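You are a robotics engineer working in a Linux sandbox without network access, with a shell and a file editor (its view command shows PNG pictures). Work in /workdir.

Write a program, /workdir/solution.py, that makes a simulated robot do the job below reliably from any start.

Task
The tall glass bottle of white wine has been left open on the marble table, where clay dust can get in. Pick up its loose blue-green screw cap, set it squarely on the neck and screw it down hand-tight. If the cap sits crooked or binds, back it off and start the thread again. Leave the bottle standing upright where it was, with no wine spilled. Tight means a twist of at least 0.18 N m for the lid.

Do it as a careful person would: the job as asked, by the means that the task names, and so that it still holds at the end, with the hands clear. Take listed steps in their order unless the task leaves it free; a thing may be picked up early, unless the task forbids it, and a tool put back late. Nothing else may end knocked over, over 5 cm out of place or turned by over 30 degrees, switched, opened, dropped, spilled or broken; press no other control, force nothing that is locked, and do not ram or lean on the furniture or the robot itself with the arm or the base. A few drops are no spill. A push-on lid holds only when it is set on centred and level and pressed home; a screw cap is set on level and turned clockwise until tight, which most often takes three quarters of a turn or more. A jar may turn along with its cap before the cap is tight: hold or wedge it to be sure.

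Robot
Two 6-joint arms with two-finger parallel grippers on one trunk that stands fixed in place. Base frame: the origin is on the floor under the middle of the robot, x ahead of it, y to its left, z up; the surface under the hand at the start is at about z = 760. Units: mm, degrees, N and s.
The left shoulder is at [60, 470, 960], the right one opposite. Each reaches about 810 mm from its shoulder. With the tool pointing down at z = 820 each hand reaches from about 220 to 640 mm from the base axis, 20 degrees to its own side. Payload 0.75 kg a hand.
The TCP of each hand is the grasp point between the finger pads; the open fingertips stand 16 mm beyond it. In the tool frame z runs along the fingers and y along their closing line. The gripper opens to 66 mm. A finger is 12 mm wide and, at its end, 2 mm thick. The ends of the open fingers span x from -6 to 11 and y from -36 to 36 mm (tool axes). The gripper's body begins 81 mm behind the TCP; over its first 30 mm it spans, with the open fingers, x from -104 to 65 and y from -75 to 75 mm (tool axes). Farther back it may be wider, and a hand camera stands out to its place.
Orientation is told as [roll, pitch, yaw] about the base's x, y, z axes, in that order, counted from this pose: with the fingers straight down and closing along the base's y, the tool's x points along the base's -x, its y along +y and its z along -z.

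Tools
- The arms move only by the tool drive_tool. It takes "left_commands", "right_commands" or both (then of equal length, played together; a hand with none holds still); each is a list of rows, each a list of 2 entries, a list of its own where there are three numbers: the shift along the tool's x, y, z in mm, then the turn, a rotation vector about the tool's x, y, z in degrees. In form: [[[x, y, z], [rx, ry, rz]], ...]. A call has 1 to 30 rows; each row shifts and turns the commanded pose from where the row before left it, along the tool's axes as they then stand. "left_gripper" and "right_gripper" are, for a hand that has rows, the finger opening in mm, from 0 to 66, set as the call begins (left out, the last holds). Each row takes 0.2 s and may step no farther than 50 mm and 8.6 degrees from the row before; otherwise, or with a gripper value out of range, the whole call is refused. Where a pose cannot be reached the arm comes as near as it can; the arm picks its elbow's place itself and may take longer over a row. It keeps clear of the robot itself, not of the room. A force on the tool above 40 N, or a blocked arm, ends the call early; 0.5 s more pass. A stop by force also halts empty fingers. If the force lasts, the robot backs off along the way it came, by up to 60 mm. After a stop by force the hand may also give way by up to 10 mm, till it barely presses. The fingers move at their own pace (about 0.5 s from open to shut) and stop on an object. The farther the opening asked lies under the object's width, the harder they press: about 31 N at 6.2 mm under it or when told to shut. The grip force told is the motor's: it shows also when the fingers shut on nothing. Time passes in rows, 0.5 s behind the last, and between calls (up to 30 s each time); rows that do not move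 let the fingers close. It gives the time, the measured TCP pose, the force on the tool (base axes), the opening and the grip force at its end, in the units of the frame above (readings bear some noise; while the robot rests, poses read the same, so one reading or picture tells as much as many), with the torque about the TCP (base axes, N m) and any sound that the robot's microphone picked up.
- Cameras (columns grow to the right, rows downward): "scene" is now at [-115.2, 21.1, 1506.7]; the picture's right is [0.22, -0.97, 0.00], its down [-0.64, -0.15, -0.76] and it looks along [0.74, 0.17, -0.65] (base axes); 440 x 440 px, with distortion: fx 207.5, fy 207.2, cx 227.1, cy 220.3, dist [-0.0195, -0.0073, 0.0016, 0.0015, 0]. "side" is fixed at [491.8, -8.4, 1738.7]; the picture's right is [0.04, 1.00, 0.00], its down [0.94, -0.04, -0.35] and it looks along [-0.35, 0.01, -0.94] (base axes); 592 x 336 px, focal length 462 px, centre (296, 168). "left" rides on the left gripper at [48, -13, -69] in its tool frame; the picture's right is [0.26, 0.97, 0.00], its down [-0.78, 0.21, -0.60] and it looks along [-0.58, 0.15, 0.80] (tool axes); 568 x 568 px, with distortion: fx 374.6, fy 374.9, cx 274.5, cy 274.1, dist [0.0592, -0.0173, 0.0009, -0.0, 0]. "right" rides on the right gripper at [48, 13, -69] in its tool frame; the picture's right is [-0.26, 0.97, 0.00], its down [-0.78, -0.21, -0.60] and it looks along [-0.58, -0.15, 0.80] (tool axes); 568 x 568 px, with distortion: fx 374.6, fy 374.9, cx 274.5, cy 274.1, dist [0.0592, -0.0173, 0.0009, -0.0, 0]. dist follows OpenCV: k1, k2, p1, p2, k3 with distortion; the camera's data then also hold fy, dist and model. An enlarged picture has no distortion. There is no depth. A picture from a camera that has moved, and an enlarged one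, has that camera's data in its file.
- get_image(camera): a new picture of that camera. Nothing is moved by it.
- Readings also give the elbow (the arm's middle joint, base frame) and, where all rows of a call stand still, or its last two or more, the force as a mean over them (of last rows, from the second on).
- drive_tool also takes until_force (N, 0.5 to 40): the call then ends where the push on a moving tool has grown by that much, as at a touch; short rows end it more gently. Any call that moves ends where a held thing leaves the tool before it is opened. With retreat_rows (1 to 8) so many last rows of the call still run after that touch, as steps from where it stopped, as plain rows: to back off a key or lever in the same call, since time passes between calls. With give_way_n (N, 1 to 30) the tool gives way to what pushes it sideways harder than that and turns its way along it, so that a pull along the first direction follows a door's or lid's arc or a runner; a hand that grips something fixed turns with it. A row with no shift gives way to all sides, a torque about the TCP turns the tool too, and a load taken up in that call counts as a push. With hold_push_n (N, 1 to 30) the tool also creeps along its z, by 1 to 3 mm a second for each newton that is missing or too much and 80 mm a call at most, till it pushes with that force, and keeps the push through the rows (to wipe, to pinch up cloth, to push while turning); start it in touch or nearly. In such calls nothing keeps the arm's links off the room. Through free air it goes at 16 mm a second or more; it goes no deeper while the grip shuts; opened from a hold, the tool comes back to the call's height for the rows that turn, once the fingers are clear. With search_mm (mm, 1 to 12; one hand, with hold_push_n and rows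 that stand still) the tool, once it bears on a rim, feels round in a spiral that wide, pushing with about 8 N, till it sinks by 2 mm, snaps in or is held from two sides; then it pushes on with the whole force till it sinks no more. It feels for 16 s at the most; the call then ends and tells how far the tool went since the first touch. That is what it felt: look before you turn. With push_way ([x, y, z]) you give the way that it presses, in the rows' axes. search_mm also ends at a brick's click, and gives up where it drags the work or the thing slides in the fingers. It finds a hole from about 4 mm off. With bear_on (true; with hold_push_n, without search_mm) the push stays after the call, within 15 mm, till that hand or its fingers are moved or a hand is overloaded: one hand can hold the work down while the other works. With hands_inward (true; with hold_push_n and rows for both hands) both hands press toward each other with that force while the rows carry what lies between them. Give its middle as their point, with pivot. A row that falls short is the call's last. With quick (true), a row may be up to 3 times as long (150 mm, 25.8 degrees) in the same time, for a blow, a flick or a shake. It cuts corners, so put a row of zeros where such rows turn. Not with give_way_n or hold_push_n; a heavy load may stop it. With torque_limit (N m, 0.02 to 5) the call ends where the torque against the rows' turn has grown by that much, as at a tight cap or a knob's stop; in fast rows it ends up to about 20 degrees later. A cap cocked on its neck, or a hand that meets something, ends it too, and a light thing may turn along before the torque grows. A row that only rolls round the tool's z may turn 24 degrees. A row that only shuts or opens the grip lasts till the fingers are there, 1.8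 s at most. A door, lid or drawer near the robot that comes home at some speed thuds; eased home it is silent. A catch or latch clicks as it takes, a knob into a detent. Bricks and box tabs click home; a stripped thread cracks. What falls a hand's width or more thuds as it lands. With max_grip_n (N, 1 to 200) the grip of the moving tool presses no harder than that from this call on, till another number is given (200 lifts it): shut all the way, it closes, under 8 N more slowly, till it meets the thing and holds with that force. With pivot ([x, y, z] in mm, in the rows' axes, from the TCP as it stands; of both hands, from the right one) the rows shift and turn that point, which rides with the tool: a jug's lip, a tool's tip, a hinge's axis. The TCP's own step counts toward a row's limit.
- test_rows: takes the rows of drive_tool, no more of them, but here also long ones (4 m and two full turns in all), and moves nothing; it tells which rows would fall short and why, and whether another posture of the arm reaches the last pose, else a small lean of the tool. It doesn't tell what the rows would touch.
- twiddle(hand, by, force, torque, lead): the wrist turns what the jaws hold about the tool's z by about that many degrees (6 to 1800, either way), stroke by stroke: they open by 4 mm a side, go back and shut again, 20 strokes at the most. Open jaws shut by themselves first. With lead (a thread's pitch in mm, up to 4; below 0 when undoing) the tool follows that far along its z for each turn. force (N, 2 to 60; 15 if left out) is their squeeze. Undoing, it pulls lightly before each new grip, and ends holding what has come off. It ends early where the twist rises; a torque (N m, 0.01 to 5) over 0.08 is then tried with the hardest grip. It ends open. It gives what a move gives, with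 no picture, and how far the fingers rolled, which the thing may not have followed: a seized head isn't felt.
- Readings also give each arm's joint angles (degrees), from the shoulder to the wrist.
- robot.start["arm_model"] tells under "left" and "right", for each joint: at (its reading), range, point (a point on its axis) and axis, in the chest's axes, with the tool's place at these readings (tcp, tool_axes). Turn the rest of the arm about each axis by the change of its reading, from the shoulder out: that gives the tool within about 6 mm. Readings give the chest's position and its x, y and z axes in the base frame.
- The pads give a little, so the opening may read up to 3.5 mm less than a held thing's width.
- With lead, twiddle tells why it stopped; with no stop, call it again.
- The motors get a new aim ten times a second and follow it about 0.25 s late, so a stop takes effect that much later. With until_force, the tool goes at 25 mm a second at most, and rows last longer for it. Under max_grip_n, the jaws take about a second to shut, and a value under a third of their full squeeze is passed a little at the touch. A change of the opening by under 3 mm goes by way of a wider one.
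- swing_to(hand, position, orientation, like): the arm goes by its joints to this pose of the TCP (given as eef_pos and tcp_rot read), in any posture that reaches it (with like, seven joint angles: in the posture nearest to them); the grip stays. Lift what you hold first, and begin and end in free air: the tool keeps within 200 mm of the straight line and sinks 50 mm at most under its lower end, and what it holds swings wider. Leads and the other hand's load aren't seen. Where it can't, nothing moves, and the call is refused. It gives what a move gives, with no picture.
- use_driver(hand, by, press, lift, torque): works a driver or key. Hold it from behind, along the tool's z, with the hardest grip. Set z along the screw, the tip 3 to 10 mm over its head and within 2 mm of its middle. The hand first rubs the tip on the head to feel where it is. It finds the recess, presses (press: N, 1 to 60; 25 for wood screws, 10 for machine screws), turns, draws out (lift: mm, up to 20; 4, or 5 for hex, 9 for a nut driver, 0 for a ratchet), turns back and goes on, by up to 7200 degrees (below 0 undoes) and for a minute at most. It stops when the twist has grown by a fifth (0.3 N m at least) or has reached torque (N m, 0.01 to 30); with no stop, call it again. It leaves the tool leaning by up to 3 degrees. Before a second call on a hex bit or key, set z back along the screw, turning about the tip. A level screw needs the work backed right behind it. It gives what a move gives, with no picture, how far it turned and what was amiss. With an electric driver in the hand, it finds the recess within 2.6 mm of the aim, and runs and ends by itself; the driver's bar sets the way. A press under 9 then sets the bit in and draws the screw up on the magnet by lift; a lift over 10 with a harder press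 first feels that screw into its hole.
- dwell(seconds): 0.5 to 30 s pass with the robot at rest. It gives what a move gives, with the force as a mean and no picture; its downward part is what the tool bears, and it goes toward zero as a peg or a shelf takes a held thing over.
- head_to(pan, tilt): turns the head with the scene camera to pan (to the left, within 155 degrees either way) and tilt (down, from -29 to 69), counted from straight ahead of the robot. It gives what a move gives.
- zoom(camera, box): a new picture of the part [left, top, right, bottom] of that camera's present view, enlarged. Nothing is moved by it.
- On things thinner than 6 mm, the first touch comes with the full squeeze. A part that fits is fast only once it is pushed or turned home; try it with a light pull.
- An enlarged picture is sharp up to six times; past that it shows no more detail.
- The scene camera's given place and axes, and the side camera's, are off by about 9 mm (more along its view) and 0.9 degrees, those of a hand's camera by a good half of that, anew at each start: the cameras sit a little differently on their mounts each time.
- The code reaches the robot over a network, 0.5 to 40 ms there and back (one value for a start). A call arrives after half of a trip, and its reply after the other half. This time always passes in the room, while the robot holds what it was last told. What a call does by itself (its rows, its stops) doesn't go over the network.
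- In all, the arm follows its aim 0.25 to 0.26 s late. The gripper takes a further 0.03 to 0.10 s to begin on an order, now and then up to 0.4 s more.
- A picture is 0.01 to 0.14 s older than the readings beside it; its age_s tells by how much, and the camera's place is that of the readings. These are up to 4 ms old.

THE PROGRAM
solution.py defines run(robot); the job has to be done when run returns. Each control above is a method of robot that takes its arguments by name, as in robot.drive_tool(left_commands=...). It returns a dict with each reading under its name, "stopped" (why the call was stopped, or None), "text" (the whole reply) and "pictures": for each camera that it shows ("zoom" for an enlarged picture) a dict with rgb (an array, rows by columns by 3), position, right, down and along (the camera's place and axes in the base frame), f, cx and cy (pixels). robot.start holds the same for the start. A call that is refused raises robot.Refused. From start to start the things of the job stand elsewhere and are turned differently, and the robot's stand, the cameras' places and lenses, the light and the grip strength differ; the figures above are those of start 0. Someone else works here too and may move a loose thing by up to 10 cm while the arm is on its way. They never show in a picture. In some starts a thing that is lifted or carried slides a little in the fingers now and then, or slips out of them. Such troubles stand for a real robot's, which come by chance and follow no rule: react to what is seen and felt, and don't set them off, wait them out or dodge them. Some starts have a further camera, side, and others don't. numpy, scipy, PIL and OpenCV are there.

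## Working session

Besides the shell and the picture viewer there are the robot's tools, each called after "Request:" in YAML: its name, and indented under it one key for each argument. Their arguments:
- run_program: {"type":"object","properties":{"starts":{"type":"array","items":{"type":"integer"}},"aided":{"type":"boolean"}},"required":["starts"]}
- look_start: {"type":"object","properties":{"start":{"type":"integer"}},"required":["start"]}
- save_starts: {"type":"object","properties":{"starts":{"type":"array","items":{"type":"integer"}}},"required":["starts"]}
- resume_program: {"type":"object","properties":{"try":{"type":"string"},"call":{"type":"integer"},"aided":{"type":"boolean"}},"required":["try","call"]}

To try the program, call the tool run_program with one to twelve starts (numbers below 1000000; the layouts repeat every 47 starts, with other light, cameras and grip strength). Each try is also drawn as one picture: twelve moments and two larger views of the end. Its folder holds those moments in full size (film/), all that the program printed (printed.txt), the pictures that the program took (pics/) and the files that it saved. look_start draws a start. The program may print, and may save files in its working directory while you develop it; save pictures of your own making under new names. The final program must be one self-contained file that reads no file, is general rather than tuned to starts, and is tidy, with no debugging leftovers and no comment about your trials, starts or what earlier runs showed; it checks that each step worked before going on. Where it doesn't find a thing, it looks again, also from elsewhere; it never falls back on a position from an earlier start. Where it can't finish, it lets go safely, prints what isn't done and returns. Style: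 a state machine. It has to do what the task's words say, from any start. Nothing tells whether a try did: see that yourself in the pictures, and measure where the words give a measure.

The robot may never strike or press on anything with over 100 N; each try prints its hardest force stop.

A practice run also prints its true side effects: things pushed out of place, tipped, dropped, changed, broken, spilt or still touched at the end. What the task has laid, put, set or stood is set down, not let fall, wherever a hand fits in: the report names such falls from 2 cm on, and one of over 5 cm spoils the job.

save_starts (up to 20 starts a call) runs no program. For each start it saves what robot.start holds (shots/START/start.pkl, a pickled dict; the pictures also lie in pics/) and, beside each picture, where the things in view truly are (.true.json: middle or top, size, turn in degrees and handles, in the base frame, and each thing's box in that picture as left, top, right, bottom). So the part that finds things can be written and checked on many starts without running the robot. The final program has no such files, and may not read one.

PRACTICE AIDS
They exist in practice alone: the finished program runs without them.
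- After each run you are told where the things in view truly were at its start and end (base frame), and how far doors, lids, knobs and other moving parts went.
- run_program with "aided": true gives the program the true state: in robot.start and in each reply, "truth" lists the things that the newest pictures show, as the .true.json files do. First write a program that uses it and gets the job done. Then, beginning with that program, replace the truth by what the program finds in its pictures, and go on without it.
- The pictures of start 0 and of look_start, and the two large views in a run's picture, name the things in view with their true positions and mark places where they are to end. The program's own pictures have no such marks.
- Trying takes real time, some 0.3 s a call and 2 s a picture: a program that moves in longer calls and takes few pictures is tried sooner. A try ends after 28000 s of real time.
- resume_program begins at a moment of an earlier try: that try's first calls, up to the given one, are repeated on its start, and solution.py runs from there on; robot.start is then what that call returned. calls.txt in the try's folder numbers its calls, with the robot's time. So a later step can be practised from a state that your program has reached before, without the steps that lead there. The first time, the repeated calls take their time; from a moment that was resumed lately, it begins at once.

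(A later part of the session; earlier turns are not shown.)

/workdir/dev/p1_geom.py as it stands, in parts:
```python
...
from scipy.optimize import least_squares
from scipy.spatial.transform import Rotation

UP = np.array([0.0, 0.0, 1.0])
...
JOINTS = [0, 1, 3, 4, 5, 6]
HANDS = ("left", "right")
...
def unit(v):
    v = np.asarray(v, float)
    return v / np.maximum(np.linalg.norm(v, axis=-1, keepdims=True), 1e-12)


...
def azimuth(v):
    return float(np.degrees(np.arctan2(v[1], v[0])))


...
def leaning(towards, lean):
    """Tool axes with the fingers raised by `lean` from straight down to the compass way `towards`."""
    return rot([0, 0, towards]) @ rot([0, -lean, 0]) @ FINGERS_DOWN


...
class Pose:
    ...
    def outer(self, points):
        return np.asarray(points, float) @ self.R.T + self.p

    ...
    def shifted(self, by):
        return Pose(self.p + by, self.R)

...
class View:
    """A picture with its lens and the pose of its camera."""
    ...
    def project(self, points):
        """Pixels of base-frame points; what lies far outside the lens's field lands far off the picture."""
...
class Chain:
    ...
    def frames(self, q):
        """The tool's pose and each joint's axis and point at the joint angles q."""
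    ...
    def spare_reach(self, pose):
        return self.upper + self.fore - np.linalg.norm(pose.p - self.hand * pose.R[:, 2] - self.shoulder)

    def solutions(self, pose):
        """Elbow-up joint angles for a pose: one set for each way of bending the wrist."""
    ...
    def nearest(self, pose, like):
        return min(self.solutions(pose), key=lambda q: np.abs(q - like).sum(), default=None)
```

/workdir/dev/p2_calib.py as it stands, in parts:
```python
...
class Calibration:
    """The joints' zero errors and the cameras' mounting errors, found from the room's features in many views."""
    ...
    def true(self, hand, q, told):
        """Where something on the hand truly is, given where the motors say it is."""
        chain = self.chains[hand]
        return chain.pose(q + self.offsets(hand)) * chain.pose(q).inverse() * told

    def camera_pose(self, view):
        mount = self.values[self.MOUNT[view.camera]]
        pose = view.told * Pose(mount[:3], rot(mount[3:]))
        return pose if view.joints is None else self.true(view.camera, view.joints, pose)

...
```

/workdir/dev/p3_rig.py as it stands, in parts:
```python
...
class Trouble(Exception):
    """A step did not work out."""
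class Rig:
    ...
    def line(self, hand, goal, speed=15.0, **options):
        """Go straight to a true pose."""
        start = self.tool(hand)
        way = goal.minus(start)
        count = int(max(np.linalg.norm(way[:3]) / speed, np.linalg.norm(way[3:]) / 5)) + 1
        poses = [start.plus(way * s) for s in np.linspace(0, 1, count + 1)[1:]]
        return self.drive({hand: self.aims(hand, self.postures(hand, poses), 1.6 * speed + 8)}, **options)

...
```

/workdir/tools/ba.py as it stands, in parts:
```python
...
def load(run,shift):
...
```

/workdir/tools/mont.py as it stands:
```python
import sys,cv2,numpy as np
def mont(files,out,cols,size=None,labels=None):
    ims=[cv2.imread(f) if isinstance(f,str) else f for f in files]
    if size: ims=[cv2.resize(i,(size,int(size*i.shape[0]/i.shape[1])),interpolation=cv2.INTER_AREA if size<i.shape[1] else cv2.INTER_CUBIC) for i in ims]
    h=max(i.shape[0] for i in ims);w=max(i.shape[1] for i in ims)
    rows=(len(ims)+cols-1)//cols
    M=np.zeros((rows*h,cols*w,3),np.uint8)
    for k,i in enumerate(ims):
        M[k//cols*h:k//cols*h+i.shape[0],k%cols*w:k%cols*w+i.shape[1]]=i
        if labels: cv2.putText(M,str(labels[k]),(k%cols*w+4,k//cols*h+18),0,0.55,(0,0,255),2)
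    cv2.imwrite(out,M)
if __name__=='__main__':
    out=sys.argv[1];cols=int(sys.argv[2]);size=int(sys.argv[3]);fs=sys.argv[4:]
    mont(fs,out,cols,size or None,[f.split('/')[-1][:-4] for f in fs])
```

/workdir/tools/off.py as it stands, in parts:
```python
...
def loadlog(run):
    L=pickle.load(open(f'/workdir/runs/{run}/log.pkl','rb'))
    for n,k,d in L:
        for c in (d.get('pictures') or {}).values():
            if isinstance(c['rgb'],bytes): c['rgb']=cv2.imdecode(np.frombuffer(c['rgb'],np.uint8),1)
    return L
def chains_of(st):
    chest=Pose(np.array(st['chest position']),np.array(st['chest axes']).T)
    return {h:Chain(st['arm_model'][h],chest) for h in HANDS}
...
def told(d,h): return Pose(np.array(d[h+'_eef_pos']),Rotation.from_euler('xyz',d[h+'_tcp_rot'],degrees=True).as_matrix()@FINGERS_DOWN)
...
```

```bash
cd /workdir && head -14 runs/019_start0/printed.txt | cut -c1-260
```

```text
[16] tilted t=64 p=[ 394.5   33.1 1087.4] miss=[-0.2 -0.4  0.3  0.1 -0.2  0.1] F=[1.4 1.6 2. ] T=[0.19, -0.29, -0.23] w=31.4 g=30.1 B([391 41 908.0] yaw 18 tilt 1 ) C([393 41 1074.0] yaw -150 tilt 5 ) 
down [29] az=87 z=1063.5 Tz=-0.32 L=0.07 w=32.1 B([391 41 908.0] yaw 18 tilt 1 ) C([393 41 1051.0] yaw -149 tilt 1 )  []
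turn [30] az=76 z=1063.4 Tz=0.27 L=0.03 w=32.2 B([391 41 908.0] yaw 18 tilt 1 ) C([393 41 1051.0] yaw -161 tilt 1 )  []
turn [31] az=65 z=1062.8 Tz=0.16 L=-0.18 w=32.5 B([391 41 908.0] yaw 18 tilt 1 ) C([392 40 1051.0] yaw -173 tilt 1 )  []
turn [32] az=54 z=1062.5 Tz=0.09 L=0.03 w=32.5 B([390 41 908.0] yaw 18 tilt 1 ) C([392 40 1050.0] yaw 176 tilt 1 )  []
turn [33] az=42 z=1062.4 Tz=0.22 L=0.09 w=32.7 B([389 39 908.0] yaw 17 tilt 1 ) C([389 37 1050.0] yaw 164 tilt 1 )  []
open [36] az=43 z=1060.5 Tz=0.14 L=-0.06 w=45.7 B([390 40 908.0] yaw 18 tilt 1 ) C([392 40 1050.0] yaw 164 tilt 1 )  []
shut [41] az=82 z=1052.7 Tz=0.21 L=-0.05 w=31.5 B([391 41 908.0] yaw 18 tilt 1 ) C([393 41 1050.0] yaw 164 tilt 1 )  []
turn [42] az=70 z=1052.5 Tz=0.2 L=-0.07 w=31.5 B([392 42 909.0] yaw 19 tilt 1 ) C([395 42 1050.0] yaw 152 tilt 1 )  []
turn [43] az=58 z=1052.2 Tz=0.1 L=-0.01 w=31.4 B([392 42 909.0] yaw 19 tilt 1 ) C([396 43 1050.0] yaw 140 tilt 1 )  []
turn [44] az=47 z=1051.8 Tz=0.17 L=0.03 w=31.7 B([391 41 908.0] yaw 18 tilt 1 ) C([393 41 1050.0] yaw 128 tilt 1 )  []
turn [45] az=36 z=1051.8 Tz=0.23 L=-0.14 w=31.7 B([391 41 908.0] yaw 18 tilt 1 ) C([393 41 1050.0] yaw 116 tilt 1 )  []
open [48] az=36 z=1051.6 Tz=-0.17 L=0.04 w=45.6 B([391 41 908.0] yaw 18 tilt 1 ) C([393 41 1050.0] yaw 115 tilt 1 )  []
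shut [55] az=81 z=1053.5 Tz=0.21 L=-0.12 w=32.0 B([391 41 908.0] yaw 18 tilt 1 ) C([393 41 1050.0] yaw 115 tilt 1 )  []
```

```bash
cd /workdir && cat > tools/handfit.py <<'EOF'
exec(open('/workdir/tools/off.py').read())
L=loadlog('016_start0');s=pickle.load(open('out/state_b.pkl','rb'));ch=chains_of(L[0][2]);c=Calibration(ch);c.values=s['values']
d=L[0][2]
BOX=[((-36,36),(-75,75),(-111,-81)),((-104,-58),(-24,24),(-135,-81)),((30,65),(-33,33),(-100,-62)),((-45,45),(-35,35),(-200,-111))]
ims=[]
for k,cam in((1,'scene'),(2,'side')):
    v=View(cam,L[k][2]['pictures']['zoom'])
    if cam=='scene': v.pose=c.camera_pose(v)
    S=3 if cam=='scene' else 2.5
    im=cv2.resize((255*(v.rgb/255.)**.55).astype(np.uint8)[...,::-1],None,fx=S,fy=S,interpolation=cv2.INTER_CUBIC)
    for h in HANDS:
        T=c.true(h,np.array(d[h+'_joint angles'])[JOINTS],told(d,h))
        for b,col in zip(BOX,[(0,0,255),(0,255,0),(255,0,255),(255,128,0)]):
            P=np.array(list(itertools.product(*b)));u=((v.project(T.outer(P))+.5)*S-.5).astype(int)
            for i,j in itertools.combinations(range(8),2):
                if (P[i]!=P[j]).sum()==1: cv2.line(im,tuple(u[i]),tuple(u[j]),col,1,cv2.LINE_AA)
        cv2.circle(im,tuple(((v.project(T.p)+.5)*S).astype(int)),4,(0,255,255),-1)
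    ims.append(im[80:900,100:1200] if cam=='scene' else im[300:840,350:1350])
mont(ims,'out/m.png',1)
EOF
python3 tools/handfit.py
```

```text
(no output)
```

View /workdir/out/m.png

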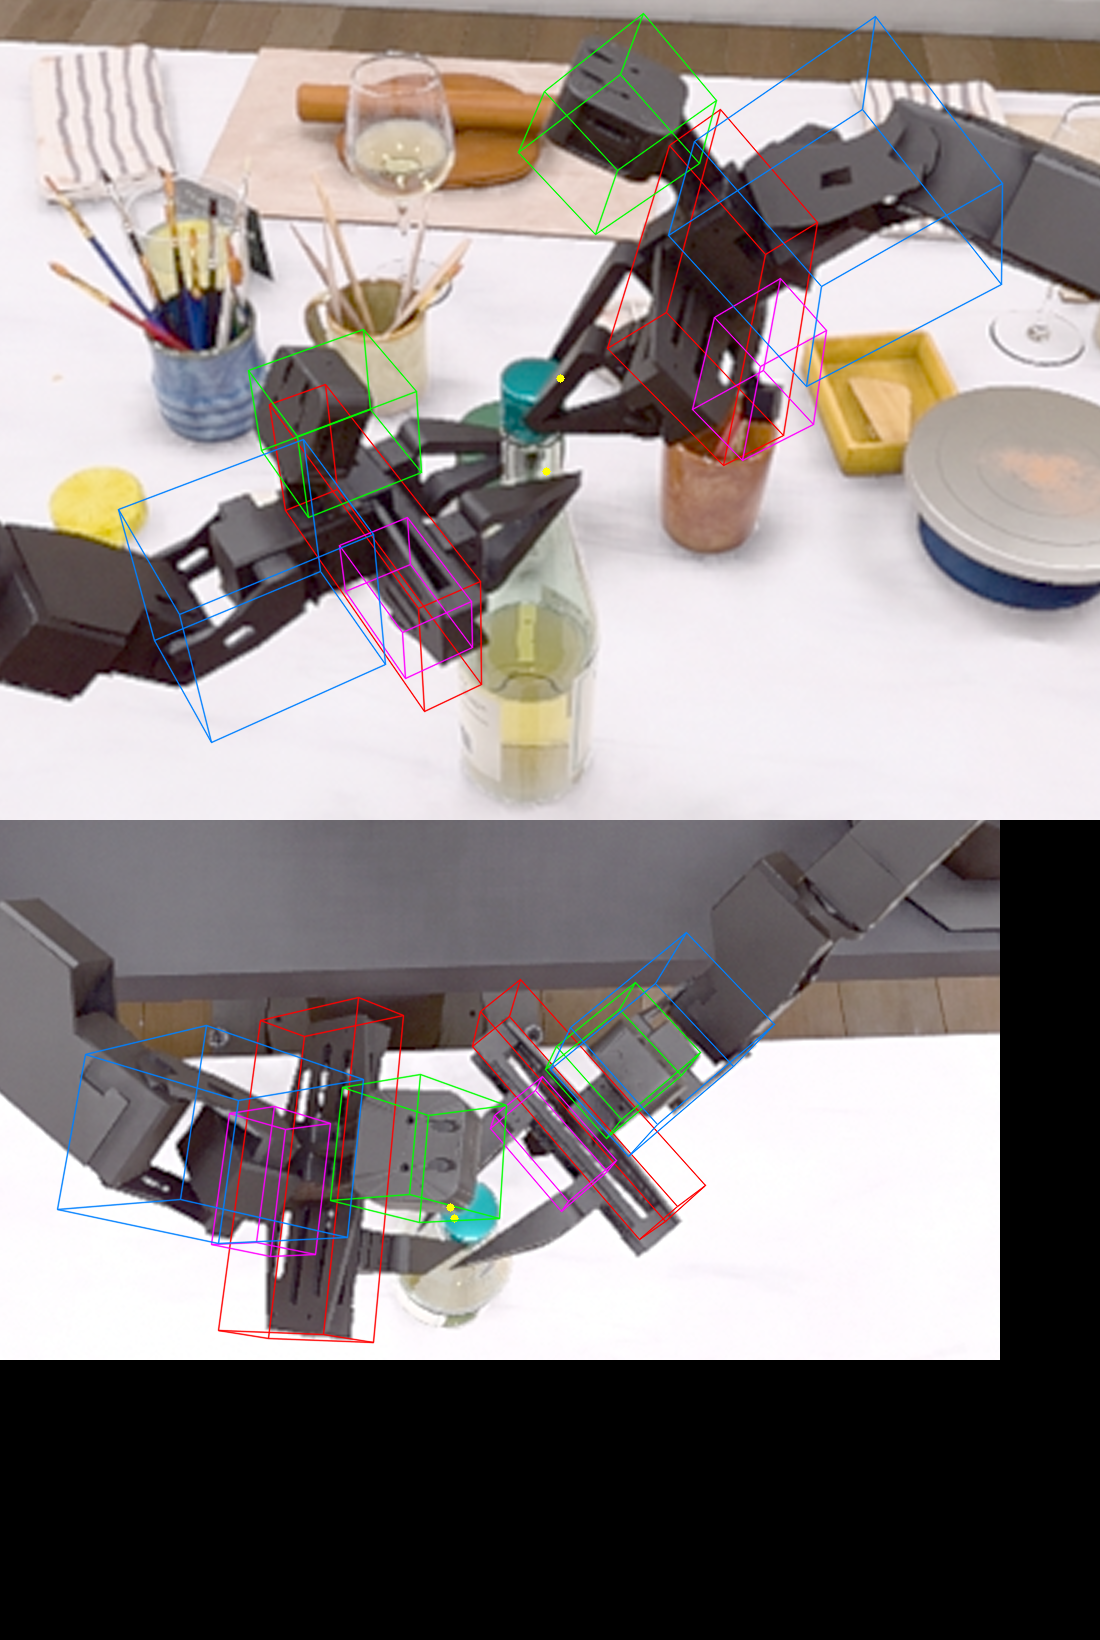

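```bash
cd /workdir && cat > dev/p4_things.py <<'EOF'


# ---------------------------------------------------------------- the things

TABLE = 760.0
CAP_RADIUS, CAP_HEIGHT = 16.5, 24.0
BOTTLE_HEIGHT = 296.0
BOTTLE_PROFILE = np.array([(0, 37), (3, 39.5), (115, 39.5), (140, 37.5), (165, 32), (190, 25), (215, 18), (235, 14),
                           (245, 13.3), (270, 13), (272, 15.5), (276, 14.3), (296, 14.3)])


def bottle_radius(height):
    return np.interp(height, *BOTTLE_PROFILE.T)
EOF
cat > dev/p6_plan.py <<'EOF'


# ---------------------------------------------------------------- planning

HAND_BOXES = [((-27, 27), (-76, 76), (-112, -80)), ((-106, -27), (-25, 25), (-135, -81)),
              ((27, 66), (-28, 28), (-105, -60)), ((-40, 40), (-35, 35), (-230, -112))]
HAND_BODY = np.array([point for box in HAND_BOXES for point in
                      itertools.product(*(np.linspace(low, high, (high - low) // 18 + 2) for low, high in box))])
FULLY_OPEN, LOOSE = 66.0, 50.0
HOLD_DEPTH = 52.0
HOLD_RUN_UP, PICK_RUN_UP = 75.0, 80.0


def finger_points(opening):
    return np.array([(x, side * (opening / 2 + thick * (3 + 25 * s)), 16 - 86 * s) for s in np.linspace(0, 1, 8)
                     for x in np.linspace(-6 - 30 * s, 11 + 25 * s, 3) for thick in (0, 1) for side in (1, -1)])


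def hand_points(opening):
    return np.r_[HAND_BODY, finger_points(opening)]


def bottle_clearance(points, mouth):
    above = points[:, 2] - mouth[2]
    beside = np.hypot(*(points[:, :2] - mouth[:2]).T) - bottle_radius(BOTTLE_HEIGHT + above)
    return np.where(above > 0, np.hypot(np.maximum(beside, 0), above), beside).min()


def gap_between(some, others):
    return KDTree(some).query(others, distance_upper_bound=80)[0].min().clip(max=80)


def backed_off(pose, distance):
    return pose.shifted(-distance * pose.R[:, 2])


def pick_pose(cap, axes):
    """The tool's pose for a cap on the table: near the fingertips, which stay clear of the table."""
    return Pose(np.r_[cap[:2], cap[2] + 8.0] - 6.5 * axes[:, 2], axes)


def turning_pose(cap, towards, lean):
    """The tool's pose for a cap on the neck: deep in the fingers and clear of the glass."""
    return Pose(cap + 3.0 * UP, leaning(towards, lean))


def holding_pose(mouth, towards, lean):
    return Pose(mouth - HOLD_DEPTH * UP, leaning(towards, lean))


@dataclass
class Plan:
    capper: str
    lean: float
    stroke: tuple
    holder: str = None
    hold_way: float = 0.0
    hold_lean: float = 90.0
    merit: float = 0.0


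class Planner:
    """Chooses the hands, their ways of approach and paths that keep clear of the bottle and of each other."""

    def __init__(self, chains):
        self.chains = chains

    def posture(self, hand, pose, spare=20.0):
        """Joint angles with the least wrist roll for a pose that is neither far out nor cramped, else None."""
        chain = self.chains[hand]
        wrist = pose.p - chain.hand * pose.R[:, 2] - chain.shoulder
        if chain.spare_reach(pose) < spare or np.hypot(*wrist[:2]) < 125:
            return None
        options = [q for q in chain.solutions(pose) if -95 < q[4] < 116]
        return min(options, key=lambda q: abs(q[3]) + abs(q[5]), default=None)

    def straight_way(self, hand, point):
        return azimuth(point - self.chains[hand].shoulder)

    def holds(self, hand, mouth):
        """Ways to take the neck from the side, each with its drawback."""
        straight = self.straight_way(hand, mouth)
        for lean, turn in itertools.product((90, 78), (0, 15, -15, 30, -30)):
            pose = holding_pose(mouth, straight + turn, lean)
            if all(self.posture(hand, backed_off(pose, d), 15) is not None for d in (0, HOLD_RUN_UP)):
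                if bottle_clearance(pose.outer(HAND_BODY), mouth) > 12:
                    yield straight + turn, lean, 0.2 * abs(turn) + 0.5 * (90 - lean)

    def turning_ways(self, hand, mouth, lean):
        """Compass ways from which the hand can work on the neck and hover over it."""
        straight = self.straight_way(hand, mouth)
        for way in straight + np.arange(-100, 101, 5):
            postures = [self.posture(hand, turning_pose(mouth + height * UP, way, lean), spare)
                        for height, spare in ((-8, 30), (60, 8))]
            if all(q is not None and abs(q[4]) > 15 for q in postures):
                yield way

    def plans(self, mouth):
        """Ways to do the job at the bottle, the best first."""
        found = []
        for (capper, holder), lean in itertools.product((HANDS, HANDS[::-1]), (45, 53)):
            ways = list(self.turning_ways(capper, mouth, lean))
            if not ways:
                continue
            capping = [turning_pose(mouth - 8 * UP, way, lean).outer(hand_points(LOOSE)) for way in ways]
            for hold_way, hold_lean, drawback in [*self.holds(holder, mouth), (None, None, 60)]:
                free = ways
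                if hold_way is not None:
                    holding = KDTree(holding_pose(mouth, hold_way, hold_lean).outer(hand_points(26)))
                    free = [way for way, points in zip(ways, capping)
                            if holding.query(points, distance_upper_bound=20)[0].min() > 18]
                for (i, low), (j, high) in itertools.combinations(enumerate(free), 2):
                    if 5 <= j - i <= 10 and high - low < 5 * (j - i) + 1:
                        skewed = abs((low + high) / 2 - self.straight_way(capper, mouth))
                        spare = min(self.chains[capper].spare_reach(turning_pose(mouth, way, lean)) for way in (low, high))
                        merit = high - low - drawback - 0.2 * skewed - (lean - 45) + 0.2 * min(spare, 70)
                        found.append(Plan(capper, lean, (high, low), hold_way and holder, hold_way, hold_lean, merit))
        return sorted(found, key=lambda plan: -plan.merit)

    def pick(self, hand, cap, lean, mouth):
        """The best pose to take the cap from the table, and its merit."""
        best = None, -np.inf
        for turn in range(-70, 71, 10):
            pose = pick_pose(cap, leaning(self.straight_way(hand, cap) + turn, lean))
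            stations = [pose, backed_off(pose, PICK_RUN_UP / 2), backed_off(pose, PICK_RUN_UP)]
            postures = [self.posture(hand, station) for station in stations]
            if any(q is None for q in postures):
                continue
            room = min(bottle_clearance(station.outer(hand_points(FULLY_OPEN)), mouth) for station in stations)
            straight_wrist = max(14 - min(abs(q[4]) for q in postures), 0) * (2.0 if turn else 0.3)
            merit = min(room, 20) + 0.3 * min(room, 45) - 0.15 * abs(turn) - straight_wrist
            if room > 8 and merit > best[1]:
                best = pose, merit
        return best

    def choose(self, cap, mouth):
        """The plan and the pick that go best together."""
        options = {}
        for plan in self.plans(mouth):
            if (plan.capper, plan.lean) not in options:
                pose, merit = self.pick(plan.capper, cap, plan.lean, mouth)
                options[plan.capper, plan.lean] = plan.merit + merit, plan, pose
        merit, plan, pose = max(options.values(), key=lambda option: option[0], default=(0, None, None))
        if pose is None:
            raise Trouble("no hand can take the cap and bring it to the neck")
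        return plan, pose

    def clearance(self, hand, q, shape, mouth, other):
        tool, _, joints = self.chains[hand].frames(q)
        points = tool.outer(shape)
        forearm = np.linspace(joints[2], joints[4], 10)
        return min(bottle_clearance(points, mouth), bottle_clearance(forearm, mouth) - 45, points[:, 2].min() - TABLE,
                   other.query(points, distance_upper_bound=60)[0].min(), 60)

    def route(self, hand, start, goal, opening, mouth, other):
        """Postures that lead from `start` to `goal` clear of the bottle, the table and the other hand's points."""
        chain, shape, other = self.chains[hand], hand_points(opening), KDTree(other)

        def room(a, b):
            count = int(np.abs(b - a).max() / 4) + 3
            return min(self.clearance(hand, q, shape, mouth, other) for q in np.linspace(a, b, count))

        def detours(q):
            pose = chain.pose(q)
            inward = unit((chain.shoulder - pose.p) * [1, 1, 0])
            level = unit(pose.R[:, 2] * [1, 1, 0] + 1e-3 * inward)
            shifts = [70 * UP, -60 * level, 70 * inward, 100 * UP - 60 * level, 130 * UP + 110 * inward,
                      max(mouth[2] + 70 - pose.p[2], 40) * UP]
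            return [[]] + [[via] for via in (chain.nearest(pose.shifted(shift), q) for shift in shifts) if via is not None]

        wanted = min(30, room(start, start) - 4, room(goal, goal) - 4)
        routes = sorted((a + b + [goal] for a in detours(start) for b in detours(goal)), key=len)
        best, most = None, 5.0
        for route in routes:
            least = min(room(a, b) for a, b in zip([start] + route, route))
            if least >= wanted:
                return route
            if least > most:
                best, most = route, least
        if best is None:
            raise Trouble(f"no clear path for the {hand} hand")
        return best
EOF
sed -i 's/^from scipy.spatial.transform import Rotation/from scipy.spatial import KDTree\nfrom scipy.spatial.transform import Rotation/' dev/p1_geom.py
cat > tools/plantest.py <<'EOF'
exec(open('/workdir/tools/off.py').read())
import json
def truth_of(n):
    out={}
    for f in glob.glob(f'/workdir/shots/{n}/pics/*.true.json'):
        j=json.load(open(f));j=j if isinstance(j,list) else j.get('things',j)
        for t in j: out.setdefault(t['name'],t)
    return out
if __name__=='__main__':
  for n in range(47):
    st=pickle.load(open(f'/workdir/shots/{n}/start.pkl','rb'));ch=chains_of(st);T=truth_of(n)
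    B=np.r_[T['white wine bottle']['centre'][:2],1056.];C=np.array(T['lid']['centre']) if 'lid' in T else np.array([370,-70,772.])
    P=Planner(ch);t=time.time();plan,pose=P.choose(C,B);h=plan.capper
    sw=P.straight_way(h,B)
    print(n,B[:2],C[:2],h,plan.lean,'stroke',np.array(plan.stroke)-sw,plan.holder,plan.holder and round(plan.hold_way-P.straight_way(plan.holder,B)),plan.hold_lean,'merit %.0f'%plan.merit,'pick turn %.0f room %.0f'%(azimuth(pose.R[:,2])-P.straight_way(h,C),bottle_clearance(pose.outer(hand_points(66)),B)),'q',P.posture(h,pose)[3:].round(),P.posture(h,backed_off(pose,80))[3:].round(),'%.1fs'%(time.time()-t))
EOF
python3 tools/plantest.py
```

```text
0 [389.  41.] [370. -70.] right 45 stroke [ 25. -25.] None None None merit 3 pick turn 0 room 51 q [ -0. -14.  -0.] [ -0. -12.  -0.] 0.3s
1 [395.   4.] [370. -70.] right 45 stroke [ 25. -25.] None None None merit 4 pick turn 10 room 30 q [-37. -16.  26.] [-50. -15.  38.] 0.3s
2 [408.  55.] [370. -20.] right 45 stroke [ 25. -25.] None None None merit -1 pick turn 0 room 36 q [ 0. -9. -0.] [ 0. -7. -0.] 0.3s
3 [428.  33.] [370. -70.] right 45 stroke [ 25. -25.] None None None merit 0 pick turn -0 room 68 q [ -0. -14.   0.] [ -0. -12.   0.] 0.3s
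4 [402.  67.] [ 370. -120.] left 45 stroke [ 25. -25.] None None None merit 4 pick turn 20 room 44 q [-50.  23.  66.] [-56.  24.  75.] 0.3s
5 [242. 344.] [311. 212.] left 45 stroke [-35. -85.] None None None merit -8 pick turn 70 room 40 q [118. -53. -36.] [129. -63. -42.] 0.1s
6 [388. 191.] [370. -70.] left 45 stroke [ 25. -25.] None None None merit 4 pick turn 20 room 105 q [-68.  19.  86.] [-70.  21.  90.] 0.2s
7 [391. 165.] [370. -20.] left 45 stroke [ 25. -25.] None None None merit 4 pick turn 20 room 44 q [ 92. -18. -73.] [ 97. -21. -75.] 0.2s
8 [393.  91.] [ 370. -120.] left 45 stroke [ 25. -25.] None None None merit 4 pick turn 20 room 59 q [-50.  23.  66.] [-56.  24.  75.] 0.2s
9 [474. -39.] [ 370. -120.] right 45 stroke [ 25. -25.] None None None merit 4 pick turn 0 room 79 q [ -0. -20.  -0.] [ -0. -15.  -0.] 0.2s
10 [360.  60.] [370. -70.] right 45 stroke [ 25. -25.] None None None merit 3 pick turn -0 room 60 q [ -0. -14.   0.] [ -0. -12.   0.] 0.3s
11 [479.  17.] [370. -70.] left 45 stroke [ 25. -25.] None None None merit 2 pick turn 20 room 53 q [-68.  19.  86.] [-70.  21.  90.] 0.2s
12 [450. 104.] [370. -70.] left 45 stroke [ 25. -25.] None None None merit 4 pick turn 20 room 69 q [-68.  19.  86.] [-70.  21.  90.] 0.2s
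13 [449. 102.] [370. -70.] left 45 stroke [ 25. -25.] None None None merit 4 pick turn 20 room 67 q [-68.  19.  86.] [-70.  21.  90.] 0.2s
14 [379.  41.] [370. -70.] right 45 stroke [ 25. -25.] None None None merit 4 pick turn 0 room 46 q [ -0. -14.  -0.] [ -0. -12.  -0.] 0.3s
15 [401.  25.] [ 370. -120.] right 45 stroke [ 25. -25.] None None None merit 4 pick turn 0 room 84 q [ -0. -20.  -0.] [ -0. -15.  -0.] 0.3s
16 [405.   2.] [ 370. -120.] right 45 stroke [ 25. -25.] None None None merit 4 pick turn 0 room 66 q [ -0. -20.  -0.] [ -0. -15.   0.] 0.3s
17 [380.  29.] [370. -70.] right 45 stroke [ 25. -25.] None None None merit 4 pick turn 10 room 42 q [-37. -16.  26.] [-50. -15.  38.] 0.3s
18 [341.  59.] [370. -70.] right 45 stroke [ 25. -25.] None None None merit 4 pick turn 0 room 59 q [  0. -14.  -0.] [  0. -12.  -0.] 0.3s
19 [362.  16.] [ 370. -120.] right 45 stroke [ 25. -25.] None None None merit 4 pick turn 0 room 65 q [ -0. -20.  -0.] [ -0. -15.  -0.] 0.3s
20 [355.  93.] [370. -70.] right 45 stroke [ 25. -25.] None None None merit -2 pick turn 0 room 93 q [ -0. -14.   0.] [ -0. -12.   0.] 0.3s
21 [366.  79.] [370. -70.] right 45 stroke [ 25. -25.] None None None merit -1 pick turn 0 room 80 q [ -0. -14.   0.] [ -0. -12.   0.] 0.3s
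22 [449.  33.] [370. -70.] left 45 stroke [ 25. -25.] None None None merit 4 pick turn 40 room 50 q [-59.  39.  93.] [-58.  43.  96.] 0.2s
23 [392. 121.] [370. -70.] left 45 stroke [ 25. -25.] None None None merit 4 pick turn 20 room 45 q [-68.  19.  86.] [-70.  21.  90.] 0.2s
24 [418. 120.] [370. -70.] left 45 stroke [ 25. -25.] None None None merit 4 pick turn 20 room 61 q [-68.  19.  86.] [-70.  21.  90.] 0.2s
25 [462.  14.] [370. -70.] right 45 stroke [ 25. -25.] None None None merit -1 pick turn -0 room 73 q [ -0. -14.   0.] [ -0. -11.   0.] 0.2s
26 [429. -28.] [ 370. -120.] right 45 stroke [ 25. -25.] None None None merit 4 pick turn 0 room 59 q [ -0. -20.  -0.] [ -0. -15.  -0.] 0.2s
27 [394. 174.] [370. -70.] left 45 stroke [ 25. -25.] None None None merit 4 pick turn 20 room 92 q [-68.  19.  86.] [-70.  21.  90.] 0.2s
28 [428.  68.] [370. -70.] left 45 stroke [ 25. -25.] None None None merit 4 pick turn 40 room 49 q [-59.  39.  93.] [-58.  43.  96.] 0.2s
29 [393.  73.] [ 370. -120.] left 45 stroke [ 25. -25.] None None None merit 4 pick turn 20 room 43 q [-50.  23.  66.] [-57.  24.  75.] 0.3s
30 [425. 104.] [370. -20.] left 45 stroke [ 25. -25.] None None None merit 4 pick turn 40 room 42 q [-68.  37. 104.] [-64.  41. 104.] 0.2s
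31 [408.  16.] [370. -70.] right 45 stroke [ 25. -25.] None None None merit 4 pick turn 10 room 47 q [-37. -16.  26.] [-51. -15.  38.] 0.3s
32 [381.  70.] [370. -70.] right 45 stroke [ 25. -25.] None None None merit -0 pick turn -0 room 75 q [ -0. -14.  -0.] [ -0. -12.   0.] 0.3s
33 [358.  65.] [370. -20.] right 45 stroke [ 25. -25.] None None None merit 2 pick turn 30 room 35 q [-95. -27.  65.] [-102.  -31.   68.] 0.3s
34 [415.  81.] [370. -70.] left 45 stroke [ 25. -25.] None None None merit 4 pick turn 40 room 48 q [-59.  39.  93.] [-58.  43.  96.] 0.2s
35 [380.  75.] [ 370. -120.] left 45 stroke [ 25. -25.] None None None merit 4 pick turn 30 room 55 q [-52.  33.  75.] [-56.  35.  82.] 0.3s
36 [439.  20.] [370. -70.] right 45 stroke [ 25. -25.] None None None merit 1 pick turn -0 room 67 q [ -0. -14.  -0.] [ -0. -12.  -0.] 0.2s
37 [468.  99.] [370. -70.] left 45 stroke [ 25. -25.] None None None merit 4 pick turn 20 room 77 q [-68.  19.  86.] [-70.  21.  90.] 0.2s
38 [400. 104.] [ 370. -120.] left 45 stroke [ 25. -25.] None None None merit 4 pick turn 10 room 62 q [-38.  15.  46.] [-49.  13.  58.] 0.2s
39 [441.  47.] [ 370. -120.] left 45 stroke [ 25. -25.] None None None merit 4 pick turn 20 room 56 q [-50.  23.  66.] [-57.  24.  75.] 0.2s
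40 [370.  95.] [370. -70.] left 45 stroke [ 25. -25.] None None None merit 4 pick turn 50 room 48 q [-55.  50.  95.] [-53.  54.  98.] 0.3s
41 [374.  79.] [ 370. -120.] left 45 stroke [ 25. -25.] None None None merit 4 pick turn 30 room 55 q [-52.  33.  75.] [-56.  35.  82.] 0.3s
42 [400. -33.] [ 370. -120.] right 45 stroke [ 25. -25.] None None None merit 4 pick turn 10 room 40 q [-30. -21.  18.] [-43. -18.  29.] 0.3s
43 [339.  17.] [370. -70.] right 45 stroke [ 25. -25.] None None None merit 4 pick turn 50 room 44 q [-109.  -43.   59.] [-117.  -49.   62.] 0.3s
44 [470.  38.] [370. -70.] left 45 stroke [ 25. -25.] None None None merit 4 pick turn 20 room 47 q [-68.  19.  86.] [-70.  21.  90.] 0.2s
45 [406. 125.] [370. -70.] left 45 stroke [ 25. -25.] None None None merit 4 pick turn 20 room 57 q [-68.  19.  86.] [-70.  21.  90.] 0.2s
46 [344.  63.] [370. -20.] right 45 stroke [ 25. -25.] None None None merit 4 pick turn 40 room 36 q [-106.  -35.   67.] [  68.   41. -111.] 0.3s
```

```bash
cd /workdir && python3 - <<'EOF'
s=open('dev/p6_plan.py').read()
s=s.replace('''                    holding = KDTree(holding_pose(mouth, hold_way, hold_lean).outer(hand_points(26)))
                    free = [way for way, points in zip(ways, capping)
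                            if holding.query(points, distance_upper_bound=20)[0].min() > 18]
''','''                    holding = KDTree(holding_pose(mouth, hold_way, hold_lean).outer(hand_points(26)))
                    gaps = [holding.query(points, distance_upper_bound=25)[0] for points in capping]
                    free = [way for way, gap in zip(ways, gaps) if gap.min() > 8 and gap[:len(HAND_BODY)].min() > 20]
''')
s=s.replace("HOLD_DEPTH = 52.0","HOLD_DEPTH = 56.0")
s=s.replace('''            postures = [self.posture(hand, station) for station in stations]
            if any(q is None for q in postures):
                continue
''','''            postures = [self.posture(hand, station) for station in stations]
            if any(q is None for q in postures):
                continue
''')
s=s.replace("merit = min(room, 20) + 0.3 * min(room, 45) - 0.15 * abs(turn) - straight_wrist","merit = min(room, 20) + 0.3 * min(room, 40) - 0.15 * abs(turn) - straight_wrist - 0.04 * distance")
s=s.replace("        best = None, -np.inf\n","        best, distance = (None, -np.inf), np.linalg.norm(cap - self.chains[hand].shoulder)\n")
open('dev/p6_plan.py','w').write(s)
EOF
python3 tools/plantest.py | cut -c1-150
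```

```text
0 [389.  41.] [370. -70.] right 45 stroke [ 30. -20.] left 0 90 merit 61 pick turn 0 room 51 q [ -0. -14.  -0.] [ -0. -12.  -0.] 0.4s
1 [395.   4.] [370. -70.] right 45 stroke [ 30. -20.] left 0 90 merit 63 pick turn 10 room 30 q [-37. -16.  26.] [-50. -15.  38.] 0.3s
2 [408.  55.] [370. -20.] right 45 stroke [ 30. -20.] left 0 90 merit 57 pick turn 0 room 36 q [ 0. -9. -0.] [ 0. -7. -0.] 0.3s
3 [428.  33.] [370. -70.] right 45 stroke [ 25. -25.] left -15 90 merit 57 pick turn -0 room 68 q [ -0. -14.   0.] [ -0. -12.   0.] 0.3s
4 [402.  67.] [ 370. -120.] right 45 stroke [ 25. -25.] left -15 90 merit 55 pick turn 0 room 124 q [ -0. -20.  -0.] [ -0. -15.  -0.] 0.3s
5 [242. 344.] [311. 212.] left 45 stroke [-35. -85.] None None None merit -8 pick turn 70 room 40 q [118. -53. -36.] [129. -63. -42.] 0.1s
6 [388. 191.] [370. -70.] left 45 stroke [ 15. -35.] right 0 90 merit 62 pick turn 20 room 105 q [-68.  19.  86.] [-70.  21.  90.] 0.3s
7 [391. 165.] [370. -20.] left 45 stroke [ 15. -35.] right 0 90 merit 62 pick turn 20 room 44 q [ 92. -18. -73.] [ 97. -21. -75.] 0.3s
8 [393.  91.] [ 370. -120.] left 45 stroke [ 20. -30.] right 0 90 merit 63 pick turn 20 room 59 q [-50.  23.  66.] [-56.  24.  75.] 0.3s
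9 [474. -39.] [ 370. -120.] right 45 stroke [ 25. -25.] left -15 90 merit 61 pick turn 0 room 79 q [ -0. -20.  -0.] [ -0. -15.  -0.] 0.2s
10 [360.  60.] [370. -70.] right 45 stroke [ 25. -25.] left 0 90 merit 63 pick turn -0 room 60 q [ -0. -14.   0.] [ -0. -12.   0.] 0.4s
11 [479.  17.] [370. -70.] left 45 stroke [ 25. -25.] right 15 90 merit 59 pick turn 20 room 53 q [-68.  19.  86.] [-70.  21.  90.] 0.2s
12 [450. 104.] [370. -70.] left 45 stroke [ 10. -40.] right 0 90 merit 61 pick turn 20 room 69 q [-68.  19.  86.] [-70.  21.  90.] 0.2s
13 [449. 102.] [370. -70.] left 45 stroke [ 10. -40.] right 0 90 merit 61 pick turn 20 room 67 q [-68.  19.  86.] [-70.  21.  90.] 0.2s
14 [379.  41.] [370. -70.] right 45 stroke [ 25. -25.] left 0 90 merit 64 pick turn 0 room 46 q [ -0. -14.  -0.] [ -0. -12.  -0.] 0.3s
15 [401.  25.] [ 370. -120.] right 45 stroke [ 30. -20.] left 0 90 merit 62 pick turn 0 room 84 q [ -0. -20.  -0.] [ -0. -15.  -0.] 0.3s
16 [405.   2.] [ 370. -120.] right 45 stroke [ 30. -20.] left 0 90 merit 63 pick turn 0 room 66 q [ -0. -20.  -0.] [ -0. -15.   0.] 0.3s
17 [380.  29.] [370. -70.] right 45 stroke [ 25. -25.] left 0 90 merit 64 pick turn 10 room 42 q [-37. -16.  26.] [-50. -15.  38.] 0.4s
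18 [341.  59.] [370. -70.] right 45 stroke [ 25. -25.] left 0 90 merit 64 pick turn 0 room 59 q [  0. -14.  -0.] [  0. -12.  -0.] 0.4s
19 [362.  16.] [ 370. -120.] right 45 stroke [ 25. -25.] left 0 90 merit 64 pick turn 0 room 65 q [ -0. -20.  -0.] [ -0. -15.  -0.] 0.4s
20 [355.  93.] [370. -70.] right 45 stroke [ 25. -25.] left 0 90 merit 58 pick turn 0 room 93 q [ -0. -14.   0.] [ -0. -12.   0.] 0.4s
21 [366.  79.] [370. -70.] right 45 stroke [ 25. -25.] left 0 90 merit 59 pick turn 0 room 80 q [ -0. -14.   0.] [ -0. -12.   0.] 0.4s
22 [449.  33.] [370. -70.] right 45 stroke [ 25. -25.] left -15 90 merit 55 pick turn -0 room 83 q [ -0. -14.   0.] [ -0. -12.   0.] 0.3s
23 [392. 121.] [370. -70.] left 45 stroke [ 20. -30.] right 0 90 merit 63 pick turn 20 room 45 q [-68.  19.  86.] [-70.  21.  90.] 0.3s
24 [418. 120.] [370. -70.] left 45 stroke [ 15. -35.] right 0 90 merit 62 pick turn 20 room 61 q [-68.  19.  86.] [-70.  21.  90.] 0.2s
25 [462.  14.] [370. -70.] right 45 stroke [ 25. -25.] left -15 90 merit 56 pick turn -0 room 73 q [ -0. -14.   0.] [ -0. -11.   0.] 0.2s
26 [429. -28.] [ 370. -120.] right 45 stroke [ 35. -15.] left 0 90 merit 62 pick turn 0 room 59 q [ -0. -20.  -0.] [ -0. -15.  -0.] 0.3s
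27 [394. 174.] [370. -70.] left 45 stroke [ 15. -35.] right 0 90 merit 62 pick turn 20 room 92 q [-68.  19.  86.] [-70.  21.  90.] 0.2s
28 [428.  68.] [370. -70.] left 45 stroke [ 15. -35.] right 0 90 merit 62 pick turn 30 room 36 q [-64.  29.  90.] [-64.  32.  93.] 0.3s
29 [393.  73.] [ 370. -120.] right 45 stroke [ 25. -25.] left -15 90 merit 55 pick turn 0 room 127 q [ -0. -20.  -0.] [ -0. -15.   0.] 0.3s
30 [425. 104.] [370. -20.] left 45 stroke [ 15. -35.] right 0 90 merit 62 pick turn 40 room 42 q [-68.  37. 104.] [-64.  41. 104.] 0.3s
31 [408.  16.] [370. -70.] right 45 stroke [ 30. -20.] left 0 90 merit 63 pick turn -0 room 41 q [ -0. -14.   0.] [ -0. -11.   0.] 0.3s
32 [381.  70.] [370. -70.] right 45 stroke [ 30. -20.] left 0 90 merit 57 pick turn -0 room 75 q [ -0. -14.  -0.] [ -0. -12.   0.] 0.3s
33 [358.  65.] [370. -20.] right 45 stroke [ 25. -25.] left 0 90 merit 62 pick turn 30 room 35 q [-95. -27.  65.] [-102.  -31.   68.] 0.3s
34 [415.  81.] [370. -70.] left 45 stroke [ 15. -35.] right 0 90 merit 62 pick turn 30 room 38 q [-64.  29.  90.] [-64.  32.  93.] 0.2s
35 [380.  75.] [ 370. -120.] right 45 stroke [ 30. -20.] left 0 90 merit 57 pick turn 0 room 126 q [ -0. -20.  -0.] [ -0. -15.   0.] 0.3s
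36 [439.  20.] [370. -70.] right 45 stroke [ 25. -25.] left -15 90 merit 58 pick turn -0 room 67 q [ -0. -14.  -0.] [ -0. -12.  -0.] 0.3s
37 [468.  99.] [370. -70.] left 45 stroke [ 10. -40.] right 0 90 merit 61 pick turn 20 room 77 q [-68.  19.  86.] [-70.  21.  90.] 0.2s
38 [400. 104.] [ 370. -120.] left 45 stroke [ 20. -30.] right 0 90 merit 63 pick turn 10 room 62 q [-38.  15.  46.] [-49.  13.  58.] 0.2s
39 [441.  47.] [ 370. -120.] left 45 stroke [ 15. -35.] right 0 90 merit 62 pick turn 10 room 43 q [-38.  15.  46.] [-49.  13.  58.] 0.2s
40 [370.  95.] [370. -70.] left 45 stroke [ 25. -25.] right 0 90 merit 64 pick turn 40 room 39 q [-59.  39.  93.] [-59.  43.  96.] 0.3s
41 [374.  79.] [ 370. -120.] right 45 stroke [ 25. -25.] left 0 90 merit 59 pick turn 0 room 129 q [ -0. -20.  -0.] [ -0. -15.  -0.] 0.3s
42 [400. -33.] [ 370. -120.] right 45 stroke [ 30. -20.] left 0 90 merit 63 pick turn 10 room 40 q [-30. -21.  18.] [-43. -18.  29.] 0.3s
43 [339.  17.] [370. -70.] right 45 stroke [ 25. -25.] left 0 90 merit 64 pick turn 40 room 38 q [-99. -35.  57.] [-108.  -40.   62.] 0.4s
44 [470.  38.] [370. -70.] left 45 stroke [ 25. -25.] right 15 90 merit 61 pick turn 20 room 47 q [-68.  19.  86.] [-70.  21.  90.] 0.2s
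45 [406. 125.] [370. -70.] left 45 stroke [ 15. -35.] right 0 90 merit 62 pick turn 20 room 57 q [-68.  19.  86.] [-70.  21.  90.] 0.2s
46 [344.  63.] [370. -20.] right 45 stroke [ 25. -25.] left 0 90 merit 64 pick turn 40 room 36 q [-106.  -35.   67.] [  68.   41. -111.] 0.4s
```

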